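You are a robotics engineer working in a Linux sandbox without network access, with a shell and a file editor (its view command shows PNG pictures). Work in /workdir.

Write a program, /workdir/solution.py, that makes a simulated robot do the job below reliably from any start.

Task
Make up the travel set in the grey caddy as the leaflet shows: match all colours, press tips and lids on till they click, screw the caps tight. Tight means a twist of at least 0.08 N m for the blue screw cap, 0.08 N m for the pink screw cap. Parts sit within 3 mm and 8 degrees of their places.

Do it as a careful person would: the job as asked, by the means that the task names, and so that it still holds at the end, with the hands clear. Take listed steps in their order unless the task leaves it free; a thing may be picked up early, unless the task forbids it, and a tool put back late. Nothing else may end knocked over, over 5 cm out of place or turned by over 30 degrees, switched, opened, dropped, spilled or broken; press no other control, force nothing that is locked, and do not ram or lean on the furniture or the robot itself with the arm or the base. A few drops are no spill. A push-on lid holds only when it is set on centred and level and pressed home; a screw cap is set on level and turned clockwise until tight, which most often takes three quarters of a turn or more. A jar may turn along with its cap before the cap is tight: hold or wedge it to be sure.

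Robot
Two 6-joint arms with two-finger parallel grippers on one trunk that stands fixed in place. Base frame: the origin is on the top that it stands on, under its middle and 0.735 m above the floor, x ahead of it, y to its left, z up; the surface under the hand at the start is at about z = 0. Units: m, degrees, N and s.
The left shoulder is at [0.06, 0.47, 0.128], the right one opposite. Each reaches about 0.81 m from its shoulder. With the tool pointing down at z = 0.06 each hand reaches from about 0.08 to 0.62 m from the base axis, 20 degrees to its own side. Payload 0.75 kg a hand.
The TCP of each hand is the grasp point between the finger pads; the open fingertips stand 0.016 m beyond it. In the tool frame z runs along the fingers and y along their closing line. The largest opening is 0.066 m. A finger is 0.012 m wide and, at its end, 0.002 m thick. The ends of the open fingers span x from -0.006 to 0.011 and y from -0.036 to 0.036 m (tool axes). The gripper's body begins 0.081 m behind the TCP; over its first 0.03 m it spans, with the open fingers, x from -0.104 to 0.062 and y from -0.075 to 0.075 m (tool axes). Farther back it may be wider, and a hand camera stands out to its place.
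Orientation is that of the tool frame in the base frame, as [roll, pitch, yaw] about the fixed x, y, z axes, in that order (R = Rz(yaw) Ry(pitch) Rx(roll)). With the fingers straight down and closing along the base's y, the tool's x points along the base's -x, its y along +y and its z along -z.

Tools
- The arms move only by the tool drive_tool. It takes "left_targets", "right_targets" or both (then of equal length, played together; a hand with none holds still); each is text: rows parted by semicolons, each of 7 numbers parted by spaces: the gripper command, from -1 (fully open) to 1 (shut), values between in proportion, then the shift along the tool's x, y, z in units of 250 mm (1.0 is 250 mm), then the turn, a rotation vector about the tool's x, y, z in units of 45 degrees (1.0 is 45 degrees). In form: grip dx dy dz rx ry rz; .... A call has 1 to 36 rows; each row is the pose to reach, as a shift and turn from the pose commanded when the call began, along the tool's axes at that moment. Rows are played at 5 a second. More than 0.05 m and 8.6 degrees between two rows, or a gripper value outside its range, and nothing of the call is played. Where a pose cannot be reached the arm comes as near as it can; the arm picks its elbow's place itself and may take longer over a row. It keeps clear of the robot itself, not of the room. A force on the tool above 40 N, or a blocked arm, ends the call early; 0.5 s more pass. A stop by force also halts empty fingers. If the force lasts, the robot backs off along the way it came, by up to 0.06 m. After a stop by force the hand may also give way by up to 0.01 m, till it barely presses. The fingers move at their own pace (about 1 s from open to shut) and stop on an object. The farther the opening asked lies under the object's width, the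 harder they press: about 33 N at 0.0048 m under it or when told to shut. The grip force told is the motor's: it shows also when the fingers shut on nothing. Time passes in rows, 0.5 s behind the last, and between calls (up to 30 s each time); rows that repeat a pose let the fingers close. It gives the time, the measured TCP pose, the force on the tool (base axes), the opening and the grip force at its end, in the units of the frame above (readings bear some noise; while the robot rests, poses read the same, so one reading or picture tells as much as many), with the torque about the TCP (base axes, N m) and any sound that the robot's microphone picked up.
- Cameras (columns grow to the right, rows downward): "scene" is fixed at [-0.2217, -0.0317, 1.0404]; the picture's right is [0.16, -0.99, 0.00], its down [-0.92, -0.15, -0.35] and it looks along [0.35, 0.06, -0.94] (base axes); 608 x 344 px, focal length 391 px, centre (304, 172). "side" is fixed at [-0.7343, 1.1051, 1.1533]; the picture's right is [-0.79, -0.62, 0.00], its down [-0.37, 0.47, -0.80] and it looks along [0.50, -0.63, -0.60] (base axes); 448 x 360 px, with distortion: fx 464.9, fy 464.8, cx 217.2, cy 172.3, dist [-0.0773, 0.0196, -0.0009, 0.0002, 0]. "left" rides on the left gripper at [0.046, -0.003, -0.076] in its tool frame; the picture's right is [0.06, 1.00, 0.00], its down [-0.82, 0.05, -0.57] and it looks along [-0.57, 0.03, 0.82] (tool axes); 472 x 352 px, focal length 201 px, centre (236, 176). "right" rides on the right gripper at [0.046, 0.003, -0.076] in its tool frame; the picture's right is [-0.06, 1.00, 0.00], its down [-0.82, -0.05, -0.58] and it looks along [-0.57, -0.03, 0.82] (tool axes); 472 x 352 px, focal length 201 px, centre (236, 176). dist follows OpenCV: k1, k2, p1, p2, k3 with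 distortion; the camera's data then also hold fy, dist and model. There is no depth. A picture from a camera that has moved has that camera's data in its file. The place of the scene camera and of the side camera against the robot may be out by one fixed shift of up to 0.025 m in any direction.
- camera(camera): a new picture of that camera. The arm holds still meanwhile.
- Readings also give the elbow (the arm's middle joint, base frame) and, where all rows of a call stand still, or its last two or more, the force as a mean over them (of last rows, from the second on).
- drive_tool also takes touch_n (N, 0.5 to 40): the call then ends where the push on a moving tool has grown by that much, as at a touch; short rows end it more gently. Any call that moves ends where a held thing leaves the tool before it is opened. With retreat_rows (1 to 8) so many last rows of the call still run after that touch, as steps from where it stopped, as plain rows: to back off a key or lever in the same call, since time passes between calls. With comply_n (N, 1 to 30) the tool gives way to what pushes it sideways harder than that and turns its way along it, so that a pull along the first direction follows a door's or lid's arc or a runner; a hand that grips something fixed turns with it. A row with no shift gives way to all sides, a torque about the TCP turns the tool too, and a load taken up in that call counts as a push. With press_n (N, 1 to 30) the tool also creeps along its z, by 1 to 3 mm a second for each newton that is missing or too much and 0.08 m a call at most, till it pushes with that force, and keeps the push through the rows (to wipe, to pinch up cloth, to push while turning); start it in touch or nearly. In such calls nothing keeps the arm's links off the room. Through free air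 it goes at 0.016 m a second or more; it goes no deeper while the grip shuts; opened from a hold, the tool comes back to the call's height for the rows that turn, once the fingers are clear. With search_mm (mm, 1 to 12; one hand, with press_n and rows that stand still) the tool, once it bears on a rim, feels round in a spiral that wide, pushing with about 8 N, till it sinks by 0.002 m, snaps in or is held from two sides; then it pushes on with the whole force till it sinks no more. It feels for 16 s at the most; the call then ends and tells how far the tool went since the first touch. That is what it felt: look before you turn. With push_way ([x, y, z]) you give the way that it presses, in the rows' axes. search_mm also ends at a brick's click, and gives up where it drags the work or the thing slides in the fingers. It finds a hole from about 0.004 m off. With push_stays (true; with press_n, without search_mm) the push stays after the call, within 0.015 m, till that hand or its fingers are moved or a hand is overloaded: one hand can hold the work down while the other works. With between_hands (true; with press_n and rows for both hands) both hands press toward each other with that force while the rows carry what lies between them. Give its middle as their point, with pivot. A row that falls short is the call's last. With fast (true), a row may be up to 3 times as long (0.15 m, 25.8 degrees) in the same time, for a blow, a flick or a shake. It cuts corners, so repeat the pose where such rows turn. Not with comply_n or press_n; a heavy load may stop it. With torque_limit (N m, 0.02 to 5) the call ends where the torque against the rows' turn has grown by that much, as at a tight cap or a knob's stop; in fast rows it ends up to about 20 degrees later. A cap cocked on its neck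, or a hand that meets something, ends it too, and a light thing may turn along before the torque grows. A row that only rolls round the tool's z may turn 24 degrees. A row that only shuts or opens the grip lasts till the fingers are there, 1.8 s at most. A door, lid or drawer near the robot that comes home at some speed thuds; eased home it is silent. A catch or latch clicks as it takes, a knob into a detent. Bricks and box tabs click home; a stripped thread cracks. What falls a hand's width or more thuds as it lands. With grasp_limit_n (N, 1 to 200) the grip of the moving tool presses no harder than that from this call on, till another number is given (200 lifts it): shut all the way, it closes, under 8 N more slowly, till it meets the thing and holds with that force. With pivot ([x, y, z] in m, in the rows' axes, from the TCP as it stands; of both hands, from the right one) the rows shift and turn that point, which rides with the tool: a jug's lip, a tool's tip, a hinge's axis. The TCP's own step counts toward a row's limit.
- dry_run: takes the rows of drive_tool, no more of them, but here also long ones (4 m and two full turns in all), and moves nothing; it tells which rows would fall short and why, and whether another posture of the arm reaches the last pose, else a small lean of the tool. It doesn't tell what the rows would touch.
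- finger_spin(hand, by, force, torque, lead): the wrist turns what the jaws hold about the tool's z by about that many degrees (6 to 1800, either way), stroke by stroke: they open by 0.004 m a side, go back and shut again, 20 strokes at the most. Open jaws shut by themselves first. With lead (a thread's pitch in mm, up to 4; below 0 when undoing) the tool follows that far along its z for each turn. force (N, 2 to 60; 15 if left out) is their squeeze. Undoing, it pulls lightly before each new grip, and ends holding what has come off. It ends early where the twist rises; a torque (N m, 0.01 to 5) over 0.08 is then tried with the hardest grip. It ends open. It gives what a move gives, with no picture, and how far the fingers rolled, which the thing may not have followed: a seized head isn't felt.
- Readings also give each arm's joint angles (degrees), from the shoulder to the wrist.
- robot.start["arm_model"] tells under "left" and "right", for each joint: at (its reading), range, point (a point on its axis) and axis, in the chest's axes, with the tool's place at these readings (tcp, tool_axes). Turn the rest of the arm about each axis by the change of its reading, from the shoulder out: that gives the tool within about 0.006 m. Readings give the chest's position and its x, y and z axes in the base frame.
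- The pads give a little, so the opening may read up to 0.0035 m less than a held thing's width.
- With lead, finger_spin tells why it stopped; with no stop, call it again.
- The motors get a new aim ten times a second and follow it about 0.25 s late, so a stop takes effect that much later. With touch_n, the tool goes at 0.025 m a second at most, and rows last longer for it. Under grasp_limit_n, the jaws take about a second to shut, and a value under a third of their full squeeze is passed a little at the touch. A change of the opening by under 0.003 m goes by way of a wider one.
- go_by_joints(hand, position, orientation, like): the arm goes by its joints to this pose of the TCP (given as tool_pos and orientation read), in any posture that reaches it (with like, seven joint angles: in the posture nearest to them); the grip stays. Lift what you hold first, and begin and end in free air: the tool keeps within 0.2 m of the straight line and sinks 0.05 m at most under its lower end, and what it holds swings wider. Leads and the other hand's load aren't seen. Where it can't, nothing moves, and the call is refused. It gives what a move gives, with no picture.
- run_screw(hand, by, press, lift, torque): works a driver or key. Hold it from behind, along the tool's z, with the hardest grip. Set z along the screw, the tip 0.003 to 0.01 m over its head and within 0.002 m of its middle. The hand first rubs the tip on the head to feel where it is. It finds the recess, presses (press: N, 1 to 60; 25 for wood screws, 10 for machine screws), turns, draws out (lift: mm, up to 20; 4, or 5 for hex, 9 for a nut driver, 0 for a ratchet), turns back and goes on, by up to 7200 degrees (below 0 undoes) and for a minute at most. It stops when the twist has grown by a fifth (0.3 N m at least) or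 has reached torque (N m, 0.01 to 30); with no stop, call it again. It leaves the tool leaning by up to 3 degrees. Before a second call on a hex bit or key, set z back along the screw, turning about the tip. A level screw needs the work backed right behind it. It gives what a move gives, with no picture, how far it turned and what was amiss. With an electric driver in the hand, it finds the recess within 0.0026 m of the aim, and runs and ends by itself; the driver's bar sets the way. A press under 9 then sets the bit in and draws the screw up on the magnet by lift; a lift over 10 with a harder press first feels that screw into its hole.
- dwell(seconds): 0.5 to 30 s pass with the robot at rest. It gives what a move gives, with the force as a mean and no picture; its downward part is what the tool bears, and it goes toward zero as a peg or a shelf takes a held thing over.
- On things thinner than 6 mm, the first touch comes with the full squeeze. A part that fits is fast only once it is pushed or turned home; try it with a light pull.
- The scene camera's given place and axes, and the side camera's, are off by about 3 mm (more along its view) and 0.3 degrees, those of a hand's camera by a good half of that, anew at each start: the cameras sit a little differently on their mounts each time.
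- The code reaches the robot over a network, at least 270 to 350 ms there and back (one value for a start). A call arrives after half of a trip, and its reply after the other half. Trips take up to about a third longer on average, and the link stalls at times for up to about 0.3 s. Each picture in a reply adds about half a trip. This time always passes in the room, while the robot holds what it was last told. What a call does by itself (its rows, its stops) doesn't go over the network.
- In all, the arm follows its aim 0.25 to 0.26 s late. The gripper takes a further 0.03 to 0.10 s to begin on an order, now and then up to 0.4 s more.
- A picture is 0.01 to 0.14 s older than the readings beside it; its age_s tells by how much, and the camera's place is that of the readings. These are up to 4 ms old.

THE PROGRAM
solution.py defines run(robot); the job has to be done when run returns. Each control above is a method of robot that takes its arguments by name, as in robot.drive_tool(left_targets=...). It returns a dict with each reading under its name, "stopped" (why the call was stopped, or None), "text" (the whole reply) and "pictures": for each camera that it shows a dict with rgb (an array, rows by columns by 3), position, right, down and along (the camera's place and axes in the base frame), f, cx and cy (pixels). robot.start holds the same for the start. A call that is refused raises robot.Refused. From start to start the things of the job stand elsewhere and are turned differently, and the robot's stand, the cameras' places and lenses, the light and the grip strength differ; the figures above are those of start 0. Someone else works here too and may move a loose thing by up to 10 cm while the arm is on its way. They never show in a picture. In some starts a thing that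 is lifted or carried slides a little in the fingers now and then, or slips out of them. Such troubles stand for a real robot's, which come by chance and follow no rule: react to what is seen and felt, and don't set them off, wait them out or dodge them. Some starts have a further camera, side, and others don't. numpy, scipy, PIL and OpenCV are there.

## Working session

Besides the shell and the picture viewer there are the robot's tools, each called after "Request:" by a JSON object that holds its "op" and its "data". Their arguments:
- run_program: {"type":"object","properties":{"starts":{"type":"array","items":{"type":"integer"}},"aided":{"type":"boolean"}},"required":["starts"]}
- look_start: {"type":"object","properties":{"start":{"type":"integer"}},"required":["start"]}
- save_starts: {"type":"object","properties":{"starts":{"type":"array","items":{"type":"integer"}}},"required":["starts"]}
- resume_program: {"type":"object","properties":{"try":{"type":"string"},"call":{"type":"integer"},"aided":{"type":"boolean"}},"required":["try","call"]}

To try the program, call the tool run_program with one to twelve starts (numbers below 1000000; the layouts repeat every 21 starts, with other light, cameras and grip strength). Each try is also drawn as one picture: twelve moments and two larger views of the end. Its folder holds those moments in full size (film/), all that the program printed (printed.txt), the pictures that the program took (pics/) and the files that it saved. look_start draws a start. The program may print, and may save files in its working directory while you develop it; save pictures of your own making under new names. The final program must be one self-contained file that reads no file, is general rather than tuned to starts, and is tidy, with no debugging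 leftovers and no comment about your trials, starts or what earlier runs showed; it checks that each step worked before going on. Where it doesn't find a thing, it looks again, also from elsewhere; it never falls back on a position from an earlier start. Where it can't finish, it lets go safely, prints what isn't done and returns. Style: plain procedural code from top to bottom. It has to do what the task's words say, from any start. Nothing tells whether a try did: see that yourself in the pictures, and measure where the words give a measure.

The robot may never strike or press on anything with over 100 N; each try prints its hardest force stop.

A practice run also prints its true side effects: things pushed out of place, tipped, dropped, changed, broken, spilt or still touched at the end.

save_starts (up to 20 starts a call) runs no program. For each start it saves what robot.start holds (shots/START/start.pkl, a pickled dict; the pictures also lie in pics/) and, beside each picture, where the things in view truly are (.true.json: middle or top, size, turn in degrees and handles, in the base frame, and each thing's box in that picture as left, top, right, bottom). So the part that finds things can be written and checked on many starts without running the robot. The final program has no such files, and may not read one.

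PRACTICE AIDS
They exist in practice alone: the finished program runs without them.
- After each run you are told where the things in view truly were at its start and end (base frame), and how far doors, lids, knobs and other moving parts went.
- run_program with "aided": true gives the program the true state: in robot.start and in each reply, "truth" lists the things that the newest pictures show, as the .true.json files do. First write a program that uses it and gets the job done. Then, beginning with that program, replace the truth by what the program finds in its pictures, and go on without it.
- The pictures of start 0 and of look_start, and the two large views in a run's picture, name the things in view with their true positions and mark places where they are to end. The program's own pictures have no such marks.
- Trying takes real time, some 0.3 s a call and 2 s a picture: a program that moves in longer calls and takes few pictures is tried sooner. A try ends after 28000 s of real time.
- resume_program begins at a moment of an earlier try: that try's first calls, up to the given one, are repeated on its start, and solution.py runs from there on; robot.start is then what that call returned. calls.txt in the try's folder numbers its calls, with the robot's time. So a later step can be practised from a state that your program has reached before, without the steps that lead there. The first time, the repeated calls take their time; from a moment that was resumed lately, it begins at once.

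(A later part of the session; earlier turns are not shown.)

```bash
cd /workdir; cat dev/cadfit.py; cat dev/exp2.py; cat dev/errfit.py
```

```text
import sys;sys.path.insert(0,'dev')
from kin import *
import pickle,cv2
np.set_printoptions(precision=2,suppress=True,linewidth=170)
F,CX,CY=201.3,235.5,175.5
def proj(P): return np.stack([P[:,0]/P[:,2]*F+CX,P[:,1]/P[:,2]*F+CY],1)
def rect(cx,cy,w,h,r,n):
    P=[];N=[]
    for (ax,s) in((0,1),(0,-1),(1,1),(1,-1)):
        L=(h if ax==0 else w)/2-r;k=max(1,int(n[ax]))
        for t in (np.linspace(-L,L,k) if k>1 else [0]):
            P.append([cx+s*w/2,cy+t] if ax==0 else [cx+t,cy+s*h/2]);N.append([s,0] if ax==0 else [0,s])
    return np.array(P,float),np.array(N,float)
def circ(cx,cy,r,n):
    a=np.arange(n)*2*np.pi/n;N=np.stack([np.cos(a),np.sin(a)],1);return N*r+[cx,cy],N
names='p1x p1y p2x p2y pw sx sy sw sh cx cy cw ch hx hy hr bx by br px py wx wy wr gx gy dz'.split()
G0=np.array([-57,24,-3,24,26.6,52,26,49.5,4.6,-30,-26,70.6,32.6,52,-24,6.5,-57,45,4,-3,45,-72,-26,3.5,12,-26,0.0])
def model(g):
    d=dict(zip(names,g))
    parts=[(rect(0,0,170,104,10,(14,24)),0,0),(rect(d['p1x'],d['p1y'],d['pw'],d['pw'],3,(7,7)),1,0),(rect(d['p2x'],d['p2y'],d['pw'],d['pw'],3,(7,7)),1,0),
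      (rect(d['sx'],d['sy'],d['sw'],d['sh'],2,(1,12)),1,0),(rect(d['cx'],d['cy'],d['cw'],d['ch'],3,(8,16)),1,0),(circ(d['hx'],d['hy'],d['hr'],14),1,0),
      (circ(d['bx'],d['by'],d['br'],10),2,1),(circ(d['px'],d['py'],d['br'],10),3,1),(circ(d['wx'],d['wy'],d['wr'],10),4,1),(circ(d['gx'],d['gy'],d['wr'],10),5,1)]
    P=np.vstack([np.c_[p[0][0],np.full(len(p[0][0]),28+p[2]*d['dz'])] for p in parts])/1000;N=np.vstack([np.c_[p[0][1],np.zeros(len(p[0][0]))] for p in parts])
    K=np.concatenate([[p[1]]*len(p[0][0]) for p in parts]);return P,N,K
DIRS=np.array([[1,1,1],[1,1,1],[0.6,-0.1,-0.9],[-0.9,0.5,-0.3],[-1,-1,-1],[0.6,-0.8,0.4]],float);DIRS/=np.linalg.norm(DIRS,axis=1)[:,None]
def edges(img,hide,T,g,L):
    P,N,K=model(g);Q=P@T[:3,:3].T+T[:3,3];u=proj(Q);Tn=np.stack([-N[:,1],N[:,0],N[:,2]],1)
    t=proj(Q+1e-4*Tn@T[:3,:3].T)-u;t/=np.linalg.norm(t,axis=1)[:,None];n=np.stack([t[:,1],-t[:,0]],1)
    n*=np.sign(((proj(Q+1e-4*N@T[:3,:3].T)-u)*n).sum(1))[:,None]
    s=np.arange(-L-1,L+1.01,0.5);X=u[:,None,:]+s[None,:,None]*n[:,None,:]
    pr=sum(cv2.remap(img,(X+k*t[:,None,:]).astype(np.float32),None,cv2.INTER_CUBIC) for k in(-0.8,0,0.8))/3
    hd=cv2.remap(hide,X.astype(np.float32),None,cv2.INTER_NEAREST,borderValue=1).max(1)
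    gr=((pr[:,2:]-pr[:,:-2])*DIRS[K][:,None,:]).sum(2);gr[K==0]=abs(gr[K==0]);s=s[1:-1]
    sc=np.sqrt(np.clip(gr,0,40))*np.exp(-0.5*(s/(L*0.6))**2);pk=(gr[:,1:-1]>=gr[:,2:])&(gr[:,1:-1]>=gr[:,:-2]);sc=sc[:,1:-1]*pk
    i=sc.argmax(1)+1;r=np.arange(len(i));a,b,c=gr[r,i-1],gr[r,i],gr[r,i+1]
    d=s[i]+0.25*(a-c)/np.minimum(a-2*b+c,-1e-6);ok=(sc.max(1)>0)&(b>5)&(hd==0)&(Q[:,2]>0.02)
    return u+d[:,None]*n,n,ok*np.clip(b/20,0,1),K
def move(T,x):
    return T@fr(Rot.from_rotvec(x[3:]).as_matrix(),x[:3])
def res(T,g,m,n): P=model(g)[0];return ((proj(P@T[:3,:3].T+T[:3,3])-m)*n).sum(1)
def fit(img,hide,T,g,Ls=(8,6,5,4,3,3,2,2,2)):
    for L in Ls:
        m,n,w,K=edges(img,hide,T,g,L)
        for it in range(3):
            r=res(T,g,m,n);J=np.stack([(res(move(T,np.eye(6)[k]*1e-5),g,m,n)-r)/1e-5 for k in range(6)],1)
            W=w/(1+(r/(L*0.15))**2);T=move(T,-np.linalg.solve(J.T@(J*W[:,None])+np.eye(6)*1,J.T@(W*r)))
    return T,m,n,W,r,J
def dots(img,hide,T,g):
    d=dict(zip(names,g));D=np.array([[d['bx'],d['by'],28],[d['px'],d['py'],28],[d['wx'],d['wy'],28],[d['gx'],d['gy'],28]])/1000
def coarse(img,hide,T,g):
    # search over small turns of the camera
    P,N,K=model(g);gray=cv2.GaussianBlur(img,(0,0),1.2);gx=cv2.Sobel(gray,cv2.CV_32F,1,0)/8;gy=cv2.Sobel(gray,cv2.CV_32F,0,1)/8
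    best=(-1,T);rng=np.random.default_rng(0)
    for stage,(sr,sp,cnt) in enumerate(((0.05,0.004,4000),(0.02,0.003,1500),(0.01,0.002,800))):
        T0=best[1];Rs=Rot.from_rotvec(rng.normal(0,sr,(cnt,3))).as_matrix();ts=rng.normal(0,sp,(cnt,3))
        Q=(P@T0[:3,:3].T+T0[:3,3]);Nn=N@T0[:3,:3].T;c=np.array([0,-0.015,0.09])
        Qs=np.einsum('kij,nj->kni',Rs,Q-c)+c+ts[:,None];u=Qs[...,:2]/Qs[...,2:]*F+[CX,CY]
        n=proj(Q+1e-4*Nn)-proj(Q);n/=np.linalg.norm(n,axis=1)[:,None];u=u.astype(np.float32)
        v=((cv2.remap(gx,u,None,1)*n[None,:,:1]+cv2.remap(gy,u,None,1)*n[None,:,1:])*DIRS[K]).sum(2);v[:,K==0]=abs(v[:,K==0])*0.5
        v=np.clip(v,-3,10)*(cv2.remap(hide,u,None,0,borderValue=1)==0);sc=v.sum(1);k=sc.argmax()
        if sc[k]>best[0]: best=(sc[k],fr(Rs[k],c-Rs[k]@c+ts[k])@T0)
    return best[1]
def load(run):
    log=pickle.load(open(run+'/log.pkl','rb'));st=log[0][1];out=[]
    X={h:inv(read_pose(st,h))@cam_pose(st['pictures'][h]) for h in SIGN}
    cad=[t for t in st['truth'] if t['name']=='travel caddy'][0];W=fr(rz(np.radians(cad['yaw'])),[*cad['centre'][:2],0])
    for h in SIGN:
        ims=[e[2]['pictures'][h]['rgb'] for e in log if e[0]=='cam' and e[1]==h][3:]
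        hide=cv2.dilate((np.percentile(np.array(ims).max(3),85,axis=0)<90).astype(np.uint8),np.ones((5,5)))
        k=0
        for i,e in enumerate(log):
            if e[0]=='cam' and e[1]==h:
                k+=1
                if k>3:
                    p=e[2]['pictures'][h];out.append(dict(h=h,img=p['rgb'].astype(np.float32),hide=hide,C=cam_pose(p),X=X[h],W=W,mv=log[i-1]))
    return out
if __name__=='__main__':
    V=load('runs/004_start13')+load('runs/004_start6');g=G0.copy()
    for v in V:
        T=inv(v['C'])@v['W'];T=coarse(v['img'],v['hide'],T,g);v['T'],m,n,W,r,J=fit(v['img'],v['hide'],T,g);v['n']=W.sum()
    print([int(v['n']) for v in V])
    for it in range(4):
        A=np.zeros((len(g),len(g)));b=np.zeros(len(g));rs=[]
        for v in V:
            if v['n']<70 or v['T'][2,3]>0.25: continue
            v['T'],m,n,W,r,J=fit(v['img'],v['hide'],v['T'],g,(2,2));r=res(v['T'],g,m,n);rs.append(np.sqrt((W*r*r).sum()/W.sum()))
            Jg=np.stack([(res(v['T'],g+np.eye(len(g))[k]*1e-3,m,n)-r)/1e-3 for k in range(len(g))],1)
            Jg=Jg-J@np.linalg.solve(J.T@(J*W[:,None]),J.T@(Jg*W[:,None]));A+=Jg.T@(Jg*W[:,None]);b+=Jg.T@(W*r)
        g=g-np.linalg.solve(A+np.eye(len(g))*1e-2,b)
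    print(len(rs),np.mean(rs),dict(zip(names,np.round(g,2).tolist())))
    for v in V:
        v['T'],m,n,W,r,v['J']=fit(v['img'],v['hide'],v['T'],g,(3,2,2));v['n']=W.sum();v['I']=v['J'].T@(v['J']*W[:,None])/0.3**2
        true=v['W']@inv(v['T'])@inv(v['X']);rd=v['C']@inv(v['X']);v['q']=ik(v['h'],rd);qt=ik(v['h'],true)
        if 0: print(v['h'][0],int(v['n']),np.round(np.degrees(v['q'])),'dp',(true[:3,3]-rd[:3,3])*1000,'dr',Rot.from_matrix(true[:3,:3]@rd[:3,:3].T).as_rotvec(degrees=True),'dq',np.degrees(qt-v['q']))
        del v['img'],v['hide']
    pickle.dump(V,open('v/V.pkl','wb'))
import time,pickle
def run(robot):
    rng=np.random.default_rng(1)
    cmd={h:read_pose(robot.start,h) for h in SIGN}
    qc={h:ik(h,cmd[h]) for h in SIGN}
    log=[('start',robot.start)]
    out=open('out.txt','w')
    def P(*a): print(*a,file=out,flush=True)
    def rows(h,Ts,g):
        o=[]
        for T in Ts:
            D=inv(cmd[h])@T;o.append(' '.join('%.6f'%v for v in [g,*(D[:3,3]/0.25),*(Rot.from_matrix(D[:3,:3]).as_rotvec(degrees=True)/45)]))
        return ';'.join(o)
    def path(h,q,fast):
        n=1
        while True:
            Ts=[fk(h,qc[h]+(q-qc[h])*i/n) for i in range(n+1)]
            k=2.5 if fast else 1
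            if all(np.linalg.norm(a[:3,3]-b[:3,3])<0.045*k and Rot.from_matrix(a[:3,:3].T@b[:3,:3]).magnitude()<np.radians(8.3*k) for a,b in zip(Ts,Ts[1:])): return Ts[1:]
            n+=1
    def extra(r): return [l for l in r['text'].split('\n') if not l.startswith(('left_','right_','chest','t:','right joints','left joints'))]
    def rep(tag,h,r,t):
        P(tag,h,'real %.1f'%(time.time()-t),r['t'],'dq',np.round(np.degrees(ik(h,read_pose(r,h))-qc[h]),2),r[h+'_tool_pos'],r[h+'_ft_force'],r.get(h+'_mean force'),r[h+'_grip_width'],extra(r))
    def mv(h,q,g=-1,fast=True,hold=2,tag='move',**k):
        Ts=path(h,q,fast);Ts+=[Ts[-1]]*hold
        t=time.time();r=robot.drive_tool(**{h+'_targets':rows(h,Ts,g)},**({'fast':True} if fast else {}),**k)
        log.append((tag,h,qc[h].copy(),q.copy(),r))
        cmd[h]=Ts[-1];qc[h]=q
        rep(tag,h,r,t);return r
    def gj(h,T):
        t=time.time();q=ik(h,T)
        r=robot.go_by_joints(hand=h,position=[float(v) for v in T[:3,3]],orientation=[float(v) for v in Rot.from_matrix(T[:3,:3]).as_euler('xyz',degrees=True)])
        log.append(('gj',h,qc[h].copy(),q.copy(),r));cmd[h]=T;qc[h]=q;rep('gj',h,r,t)
    def dw(h,s):
        t=time.time();r=robot.dwell(seconds=s);log.append(('dwell',h,qc[h].copy(),qc[h].copy(),r));rep('dwell',h,r,t)
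    def cam(h):
        r=robot.camera(camera=h);log.append(('cam',h,r))
    gj('right',down([0.17,-0.1,0.16],90));dw('right',0.5);dw('right',1);dw('right',3)
    gj('left',down([0.2,0.3,0.22],-90));dw('left',0.5);dw('left',1)
    mv('left',ik('left',down([0.19,0.2,0.22],-90,-50)))
    for y in(90,45,0,-45,135,180):
        mv('right',ik('right',down([0.17,-0.08,0.14],y)));cam('left')
    mv('right',ik('right',down([0.17,-0.08,0.14],180)),1,hold=5);cam('left')
    mv('right',ik('right',down([0.17,-0.08,0.14],90)),1,hold=2);cam('left');cam('side');cam('scene')
    mv('left',ik('left',down([0.2,0.3,0.22],-90)))
    for g in(1,0.8,0.6,0.4,0.2,0,-0.5,-1):
        mv('right',ik('right',down([0.2,-0.35,0.14],-60)),g,hold=3);cam('right')
    q0=ik('right',down([0.13,-0.08,0.07],90));mv('right',q0,1)
    for i in range(50):
        a=[0.15,0.4,1.0,3][rng.integers(4)]
        q=qc['right']+np.radians(rng.normal(0,a,6))*[0.5,0.4,0.4,1,1,1]+(q0-qc['right'])*0.5
        if fk('right',q)[2,3]<0.052: continue
        mv('right',q,1,fast=False,hold=int(rng.integers(0,3)),tag='step')
        if i%5==0: dw('right',1)
    gj('right',down([0.13,-0.08,0.06],90))
    for z in(0.05,0.045,0.04,0.035,0.03,0.025,0.02,0.03,0.04,0.06):
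        mv('right',ik('right',down([0.13,-0.08,z],90)),1,fast=False,hold=3,tag='push')
    mv('right',ik('right',down([0.13,-0.08,0.03],90)),1,fast=False,hold=0,tag='touch',touch_n=3);dw('right',1)
    t=time.time();r=robot.drive_tool(right_targets=';'.join(['1 0 0 0 0 0 0']*8),press_n=10);rep('press','right',r,t);dw('right',1)
    t=time.time();r=robot.drive_tool(right_targets=';'.join(['1 0 0 0 0 0 0']*8),press_n=10,search_mm=3);rep('search','right',r,t);dw('right',1)
    t=time.time();r=robot.drive_tool(right_targets='1 0 0 -0.1 0 0 0');rep('up','right',r,t);dw('right',1)
    pickle.dump(log,open('log.pkl','wb'))
import sys;sys.path.insert(0,'dev')
from kin import *
import pickle
from scipy.optimize import least_squares
np.set_printoptions(precision=2,suppress=True,linewidth=190)
V=pickle.load(open('v/V.pkl','rb'))
def grav(h,q):
    T,ax,pt=chain(h,q)
    ms=[(0.8,pt[1]+(pt[2]-pt[1])*0.68,1),(0.74,pt[2]+(pt[3]-pt[2])*0.6,2),(0.12,pt[3]+T[:3,2]*0.045,4),(0.68,(T@[-0.02,0,-0.1,1])[:3],5)]
    return np.array([sum(np.cross(p-pt[j],[0,0,-9.81*m])@ax[j] for m,p,k in ms if j<=k) for j in range(6)])
def mv(x): return fr(Rot.from_rotvec(x[3:]).as_matrix(),x[:3])
def lg(T): return np.r_[T[:3,3],Rot.from_matrix(T[:3,:3]).as_rotvec()]
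for G in (V[:18],V[18:36],V[36:54],V[54:]):
  G=[v for v in G if v['n']>95 and v['q'] is not None]
  for v in G:
    v['tau']=grav(v['h'],v['q']);v['dir']=np.sign(v['mv'][3]-v['mv'][2])
    v['L']=np.linalg.cholesky(np.linalg.inv(np.linalg.inv(v['I'])+np.diag([1e-4]*3+[1e-3]*3)**2)).T
  for mode in (0,1,2,3):
    def pred(x,v):
        q=v['q']+x[:6]
        if mode>=1:q=q+x[15:21]*v['tau']
        if mode==2:q=q+x[21:27]*v['dir']
        if mode==3:q=q+x[21:27]*np.tanh(v['tau']/0.05)
        return inv(fk(v['h'],q)@v['X']@mv(x[6:12]))@v['W']@mv(np.r_[x[12:14],0,0,0,x[14]])
    sg=np.r_[[0.05]*6,[0.002]*3,[0.004]*3,0.0003,0.0003,0.005,[0.02]*6,[0.01]*6]
    def f(x): return np.r_[np.concatenate([v['L']@lg(inv(v['T'])@pred(x,v)) for v in G]),x/sg]
    s=least_squares(f,np.zeros(27),x_scale=sg,loss='soft_l1');x=s.x
    E=np.array([lg(inv(v['T'])@pred(x,v)) for v in G])
    print(G[0]['h'],len(G),'mode',mode,'cost %.0f'%s.cost,'rms',np.sqrt((E**2).mean(0))*[1e3,1e3,1e3,57.3,57.3,57.3],'dq',np.degrees(x[:6]),'cam',x[6:9]*1e3,np.degrees(x[9:12]))
    if mode: print('         c',np.degrees(x[15:21]),'b',np.degrees(x[21:27]))
print(np.array([v['tau'] for v in G[:5]]))
```

```bash
cd /workdir; ls start0/pics runs/003_start0 runs/003_start0/pics | head -80; cat shots/0/pics/000_scene.true.json | head -60; cat mont.py
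```

```text
runs/003_start0:
calls.txt
film
film.png
log.pkl
pics
printed.txt
solution.py

runs/003_start0/pics:
000_left.json
000_left.png
000_right.json
000_right.png
000_scene.json
000_scene.png
000_side.json
000_side.png
002_right.json
002_right.png
005_right.json
005_right.png
007_right.json
007_right.png
009_right.json
009_right.png
012_right.json
012_right.png
015_right.json
015_right.png
017_right.json
017_right.png
020_left.json
020_left.png
022_left.json
022_left.png
024_left.json
024_left.png
025_scene.json
025_scene.png

start0/pics:
000_left.json
000_left.png
000_right.json
000_right.png
000_scene.json
000_scene.png
000_side.json
000_side.png
{"time_s": 0.0, "things": [{"name": "travel caddy", "centre": [0.13, -0.046, 0.014], "size": [0.17, 0.104, 0.028], "yaw": -90.0, "tilt": 0, "foot_top_z": [0.0, 0.028], "box": [294, 164, 357, 210]}, {"name": "blue dropper bottle", "centre": [0.154, 0.168, 0.041], "size": [0.026, 0.026, 0.066], "yaw": -92.0, "tilt": 0, "foot_top_z": [0.008, 0.074], "box": [244, 158, 256, 174]}, {"name": "pink dropper bottle", "centre": [0.218, 0.138, 0.041], "size": [0.026, 0.026, 0.066], "yaw": -52.0, "tilt": 0, "foot_top_z": [0.008, 0.074], "box": [258, 138, 271, 155]}, {"name": "flat lens case", "centre": [0.088, -0.326, 0.017], "size": [0.07, 0.032, 0.017], "yaw": -17.0, "tilt": 0, "foot_top_z": [0.008, 0.025], "box": [415, 203, 434, 230]}, {"name": "pocket mirror", "centre": [0.206, -0.245, 0.037], "size": [0.048, 0.004, 0.058], "yaw": -90.0, "tilt": 0, "foot_top_z": [0.008, 0.066], "box": [389, 163, 411, 173]}, {"name": "lens applicator", "centre": [0.191, 0.175, 0.038], "size": [0.012, 0.012, 0.06], "yaw": -83.0, "tilt": 0, "foot_top_z": [0.008, 0.068], "box": [246, 146, 253, 157]}, {"name": "blue screw cap", "centre": [0.242, -0.016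, 0.016], "size": [0.023, 0.023, 0.031], "yaw": 165.0, "tilt": 0, "foot_top_z": [0.0, 0.031], "box": [315, 143, 323, 155]}, {"name": "pink dropper tip", "centre": [0.233, 0.184, 0.012], "size": [0.015, 0.015, 0.024], "yaw": 163.0, "tilt": 0, "foot_top_z": [0.0, 0.024]}, {"name": "pink screw cap", "centre": [0.226, 0.383, 0.016], "size": [0.023, 0.023, 0.031], "yaw": 120.0, "tilt": 0, "foot_top_z": [0.0, 0.031], "box": [178, 129, 189, 141]}, {"name": "white press lid", "centre": [0.153, -0.167, 0.014], "size": [0.029, 0.029, 0.012], "yaw": -132.0, "tilt": 0, "foot_top_z": [0.008, 0.02], "box": [363, 180, 374, 191]}, {"name": "green press lid", "centre": [-0.004, -0.104, 0.006], "size": [0.029, 0.029, 0.012], "yaw": 149.0, "tilt": 0, "foot_top_z": [0.0, 0.012], "box": [333, 232, 344, 244]}, {"name": "travel set leaflet", "centre": [0.391, -0.043, 0.133], "size": [0.42, 0.193, 0.265], "yaw": -85.0, "tilt": 0, "foot_top_z": [0.0, 0.265], "box": [258, 30, 428, 139]}, {"name": "first travel set parts board", "centre": [0.126, 0.167, 0.01], "size": [0.19, 0.2, 0.02], "yaw": -83.0, "tilt": 0, "foot_top_z": [0.0, 0.02], "box": [212, 145, 285, 212]}, {"name": "second travel set parts board", "centre": [0.14, -0.245, 0.011], "size": [0.17, 0.2, 0.022], "yaw": -90.0, "tilt": 0, "foot_top_z": [0.0, 0.022], "box": [361, 158, 428, 235]}]}import sys
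from PIL import Image, ImageDraw
def mont(files,out,cols=3,scale=1.0,rot=False):
    ims=[Image.open(f).convert('RGB') for f in files]
    ims=[im.resize((int(im.width*scale),int(im.height*scale)),Image.LANCZOS) for im in ims]
    if rot: ims=[im.rotate(180) for im in ims]
    w=max(i.width for i in ims);h=max(i.height for i in ims)
    W=Image.new('RGB',(w*cols,h*((len(ims)+cols-1)//cols)))
    for i,im in enumerate(ims):
        ImageDraw.Draw(im).text((3,h-14),files[i].split('/')[-1],fill=(255,255,0))
        W.paste(im,((i%cols)*w,(i//cols)*h))
    W.save(out)
if __name__=='__main__':
    mont(sys.argv[4:],sys.argv[1],int(sys.argv[2]),float(sys.argv[3]))
```

View /workdir/start0/pics/000_scene.png

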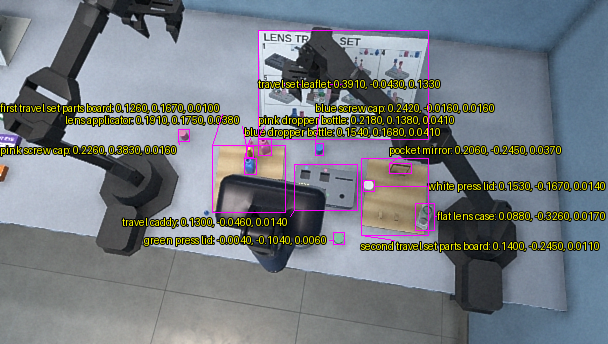

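```bash
cd /workdir; python mont.py v/a.png 3 1.0 runs/003_start0/pics/002_right.png runs/003_start0/pics/005_right.png runs/003_start0/pics/007_right.png runs/003_start0/pics/009_right.png runs/003_start0/pics/012_right.png runs/003_start0/pics/015_right.png runs/003_start0/pics/017_right.png runs/003_start0/pics/020_left.png runs/003_start0/pics/022_left.png runs/003_start0/pics/024_left.png start0/pics/000_side.png runs/003_start0/pics/025_scene.png
```

```text
(no output)
```

View /workdir/v/a.png

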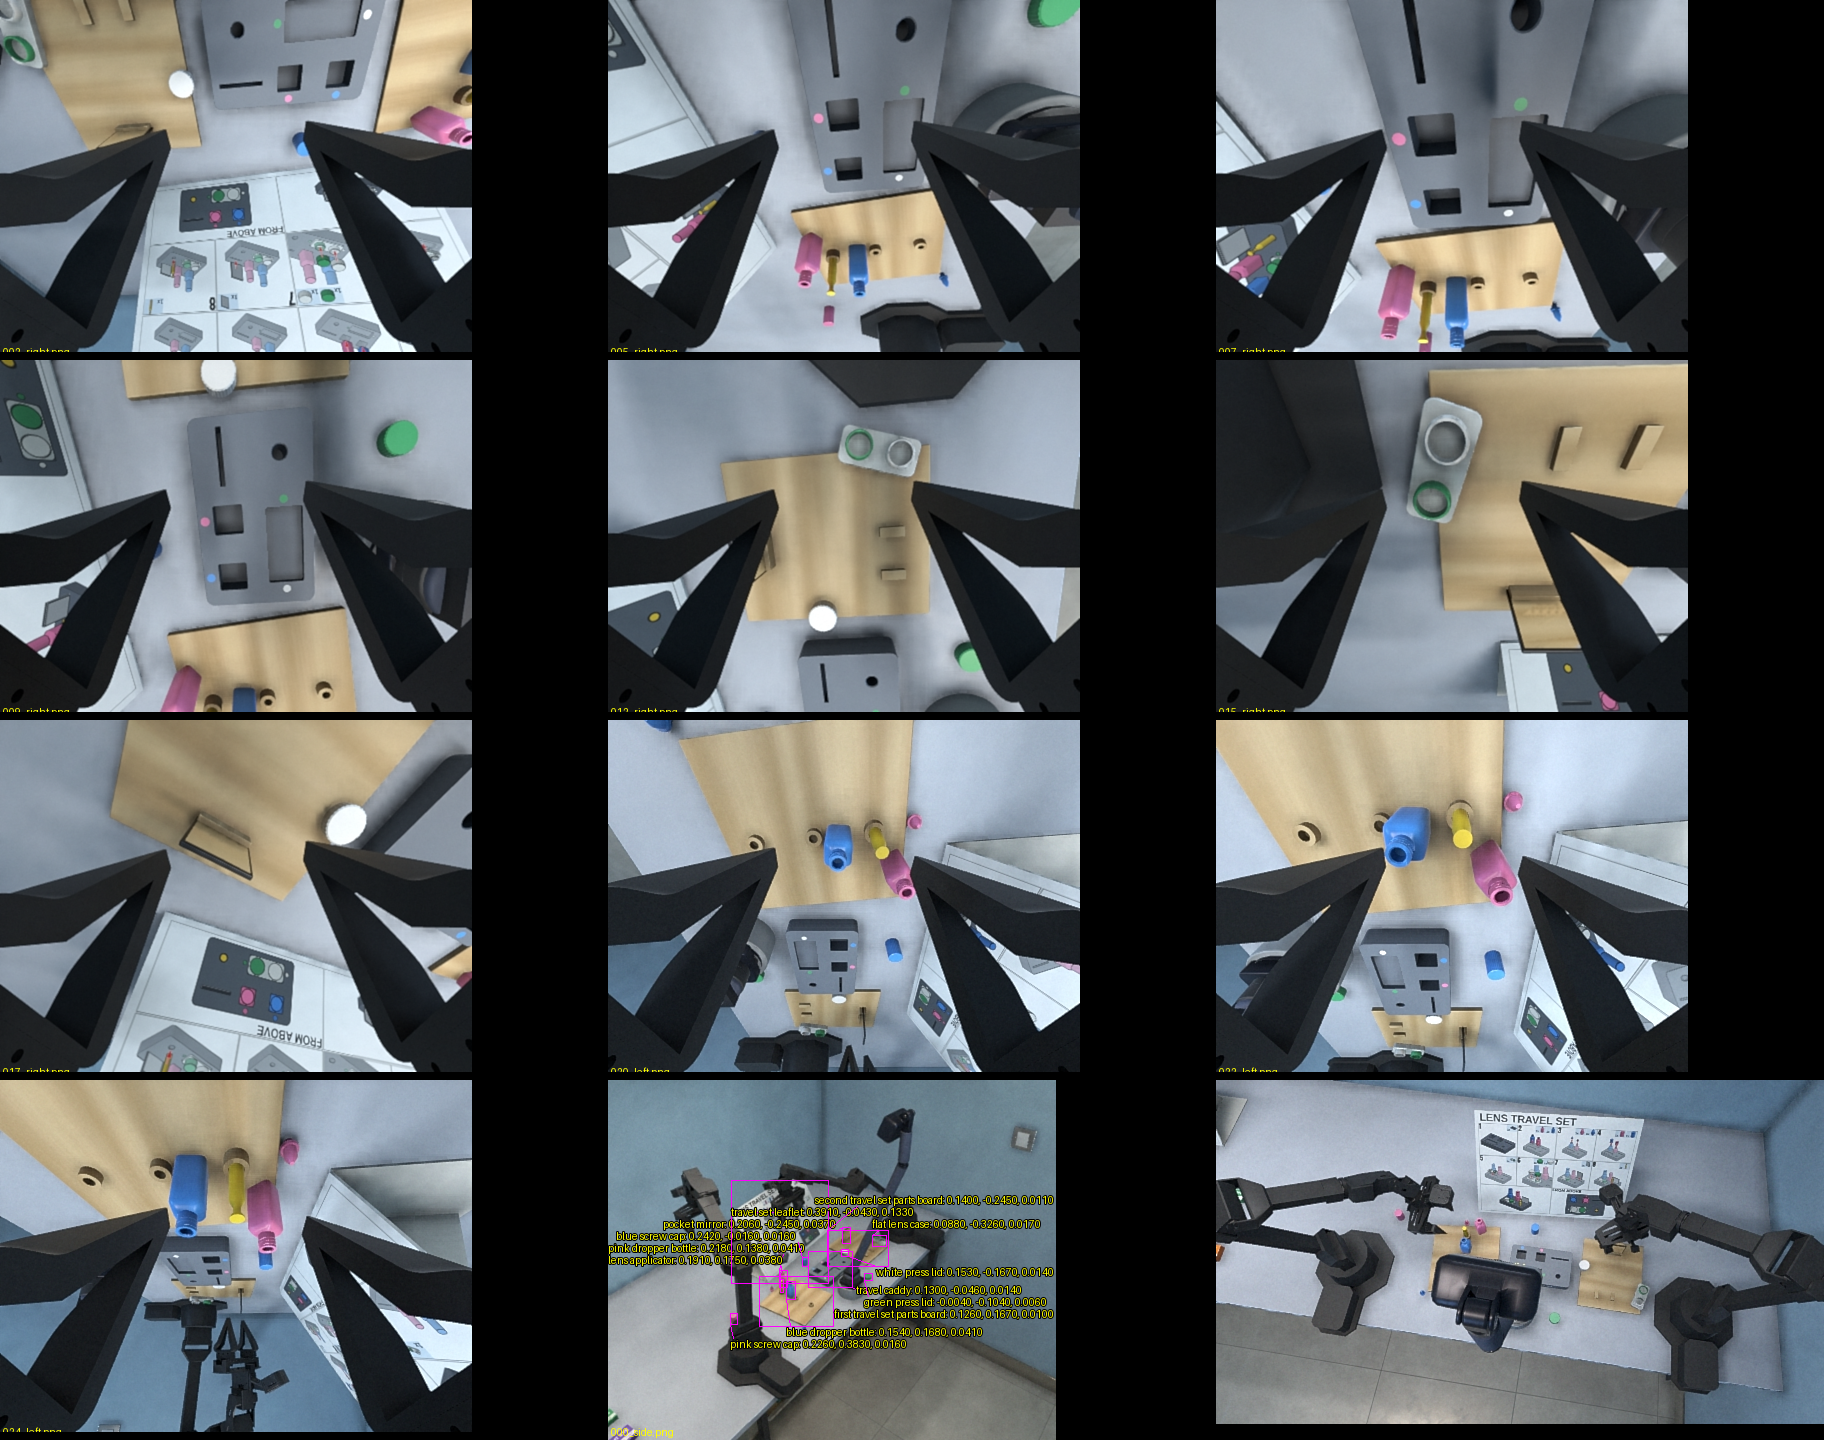

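```bash
cd /workdir; cat > crop.py <<'E'
import sys,cv2,numpy as np
def crops(items,out,cols=4,size=360):
    ims=[]
    for f,x,y,r in items:
        im=cv2.imread(f) if isinstance(f,str) else f[...,::-1]
        im=cv2.copyMakeBorder(np.ascontiguousarray(im),200,200,200,200,0)
        x,y=int(x)+200,int(y)+200
        ims.append(cv2.resize(im[y-r:y+r,x-r:x+r],(size,size),interpolation=cv2.INTER_CUBIC))
    while len(ims)%cols: ims.append(ims[0]*0)
    cv2.imwrite(out,np.vstack([np.hstack(ims[i:i+cols]) for i in range(0,len(ims),cols)]))
E
python -c "
from crop import *
d='runs/003_start0/pics/'
crops([(d+'022_left.png',190,115,40),(d+'024_left.png',190,115,50),(d+'024_left.png',245,115,55),(d+'022_left.png',298,82,20),(d+'007_right.png',212,305,50),(d+'015_right.png',228,100,70),(d+'017_right.png',218,125,50),(d+'017_right.png',345,105,30),(d+'007_right.png',340,312,20),(d+'022_left.png',278,245,22),(d+'009_right.png',397,78,30),(d+'015_right.png',390,88,70)],'v/a.png')"
```

```text
(no output)
```

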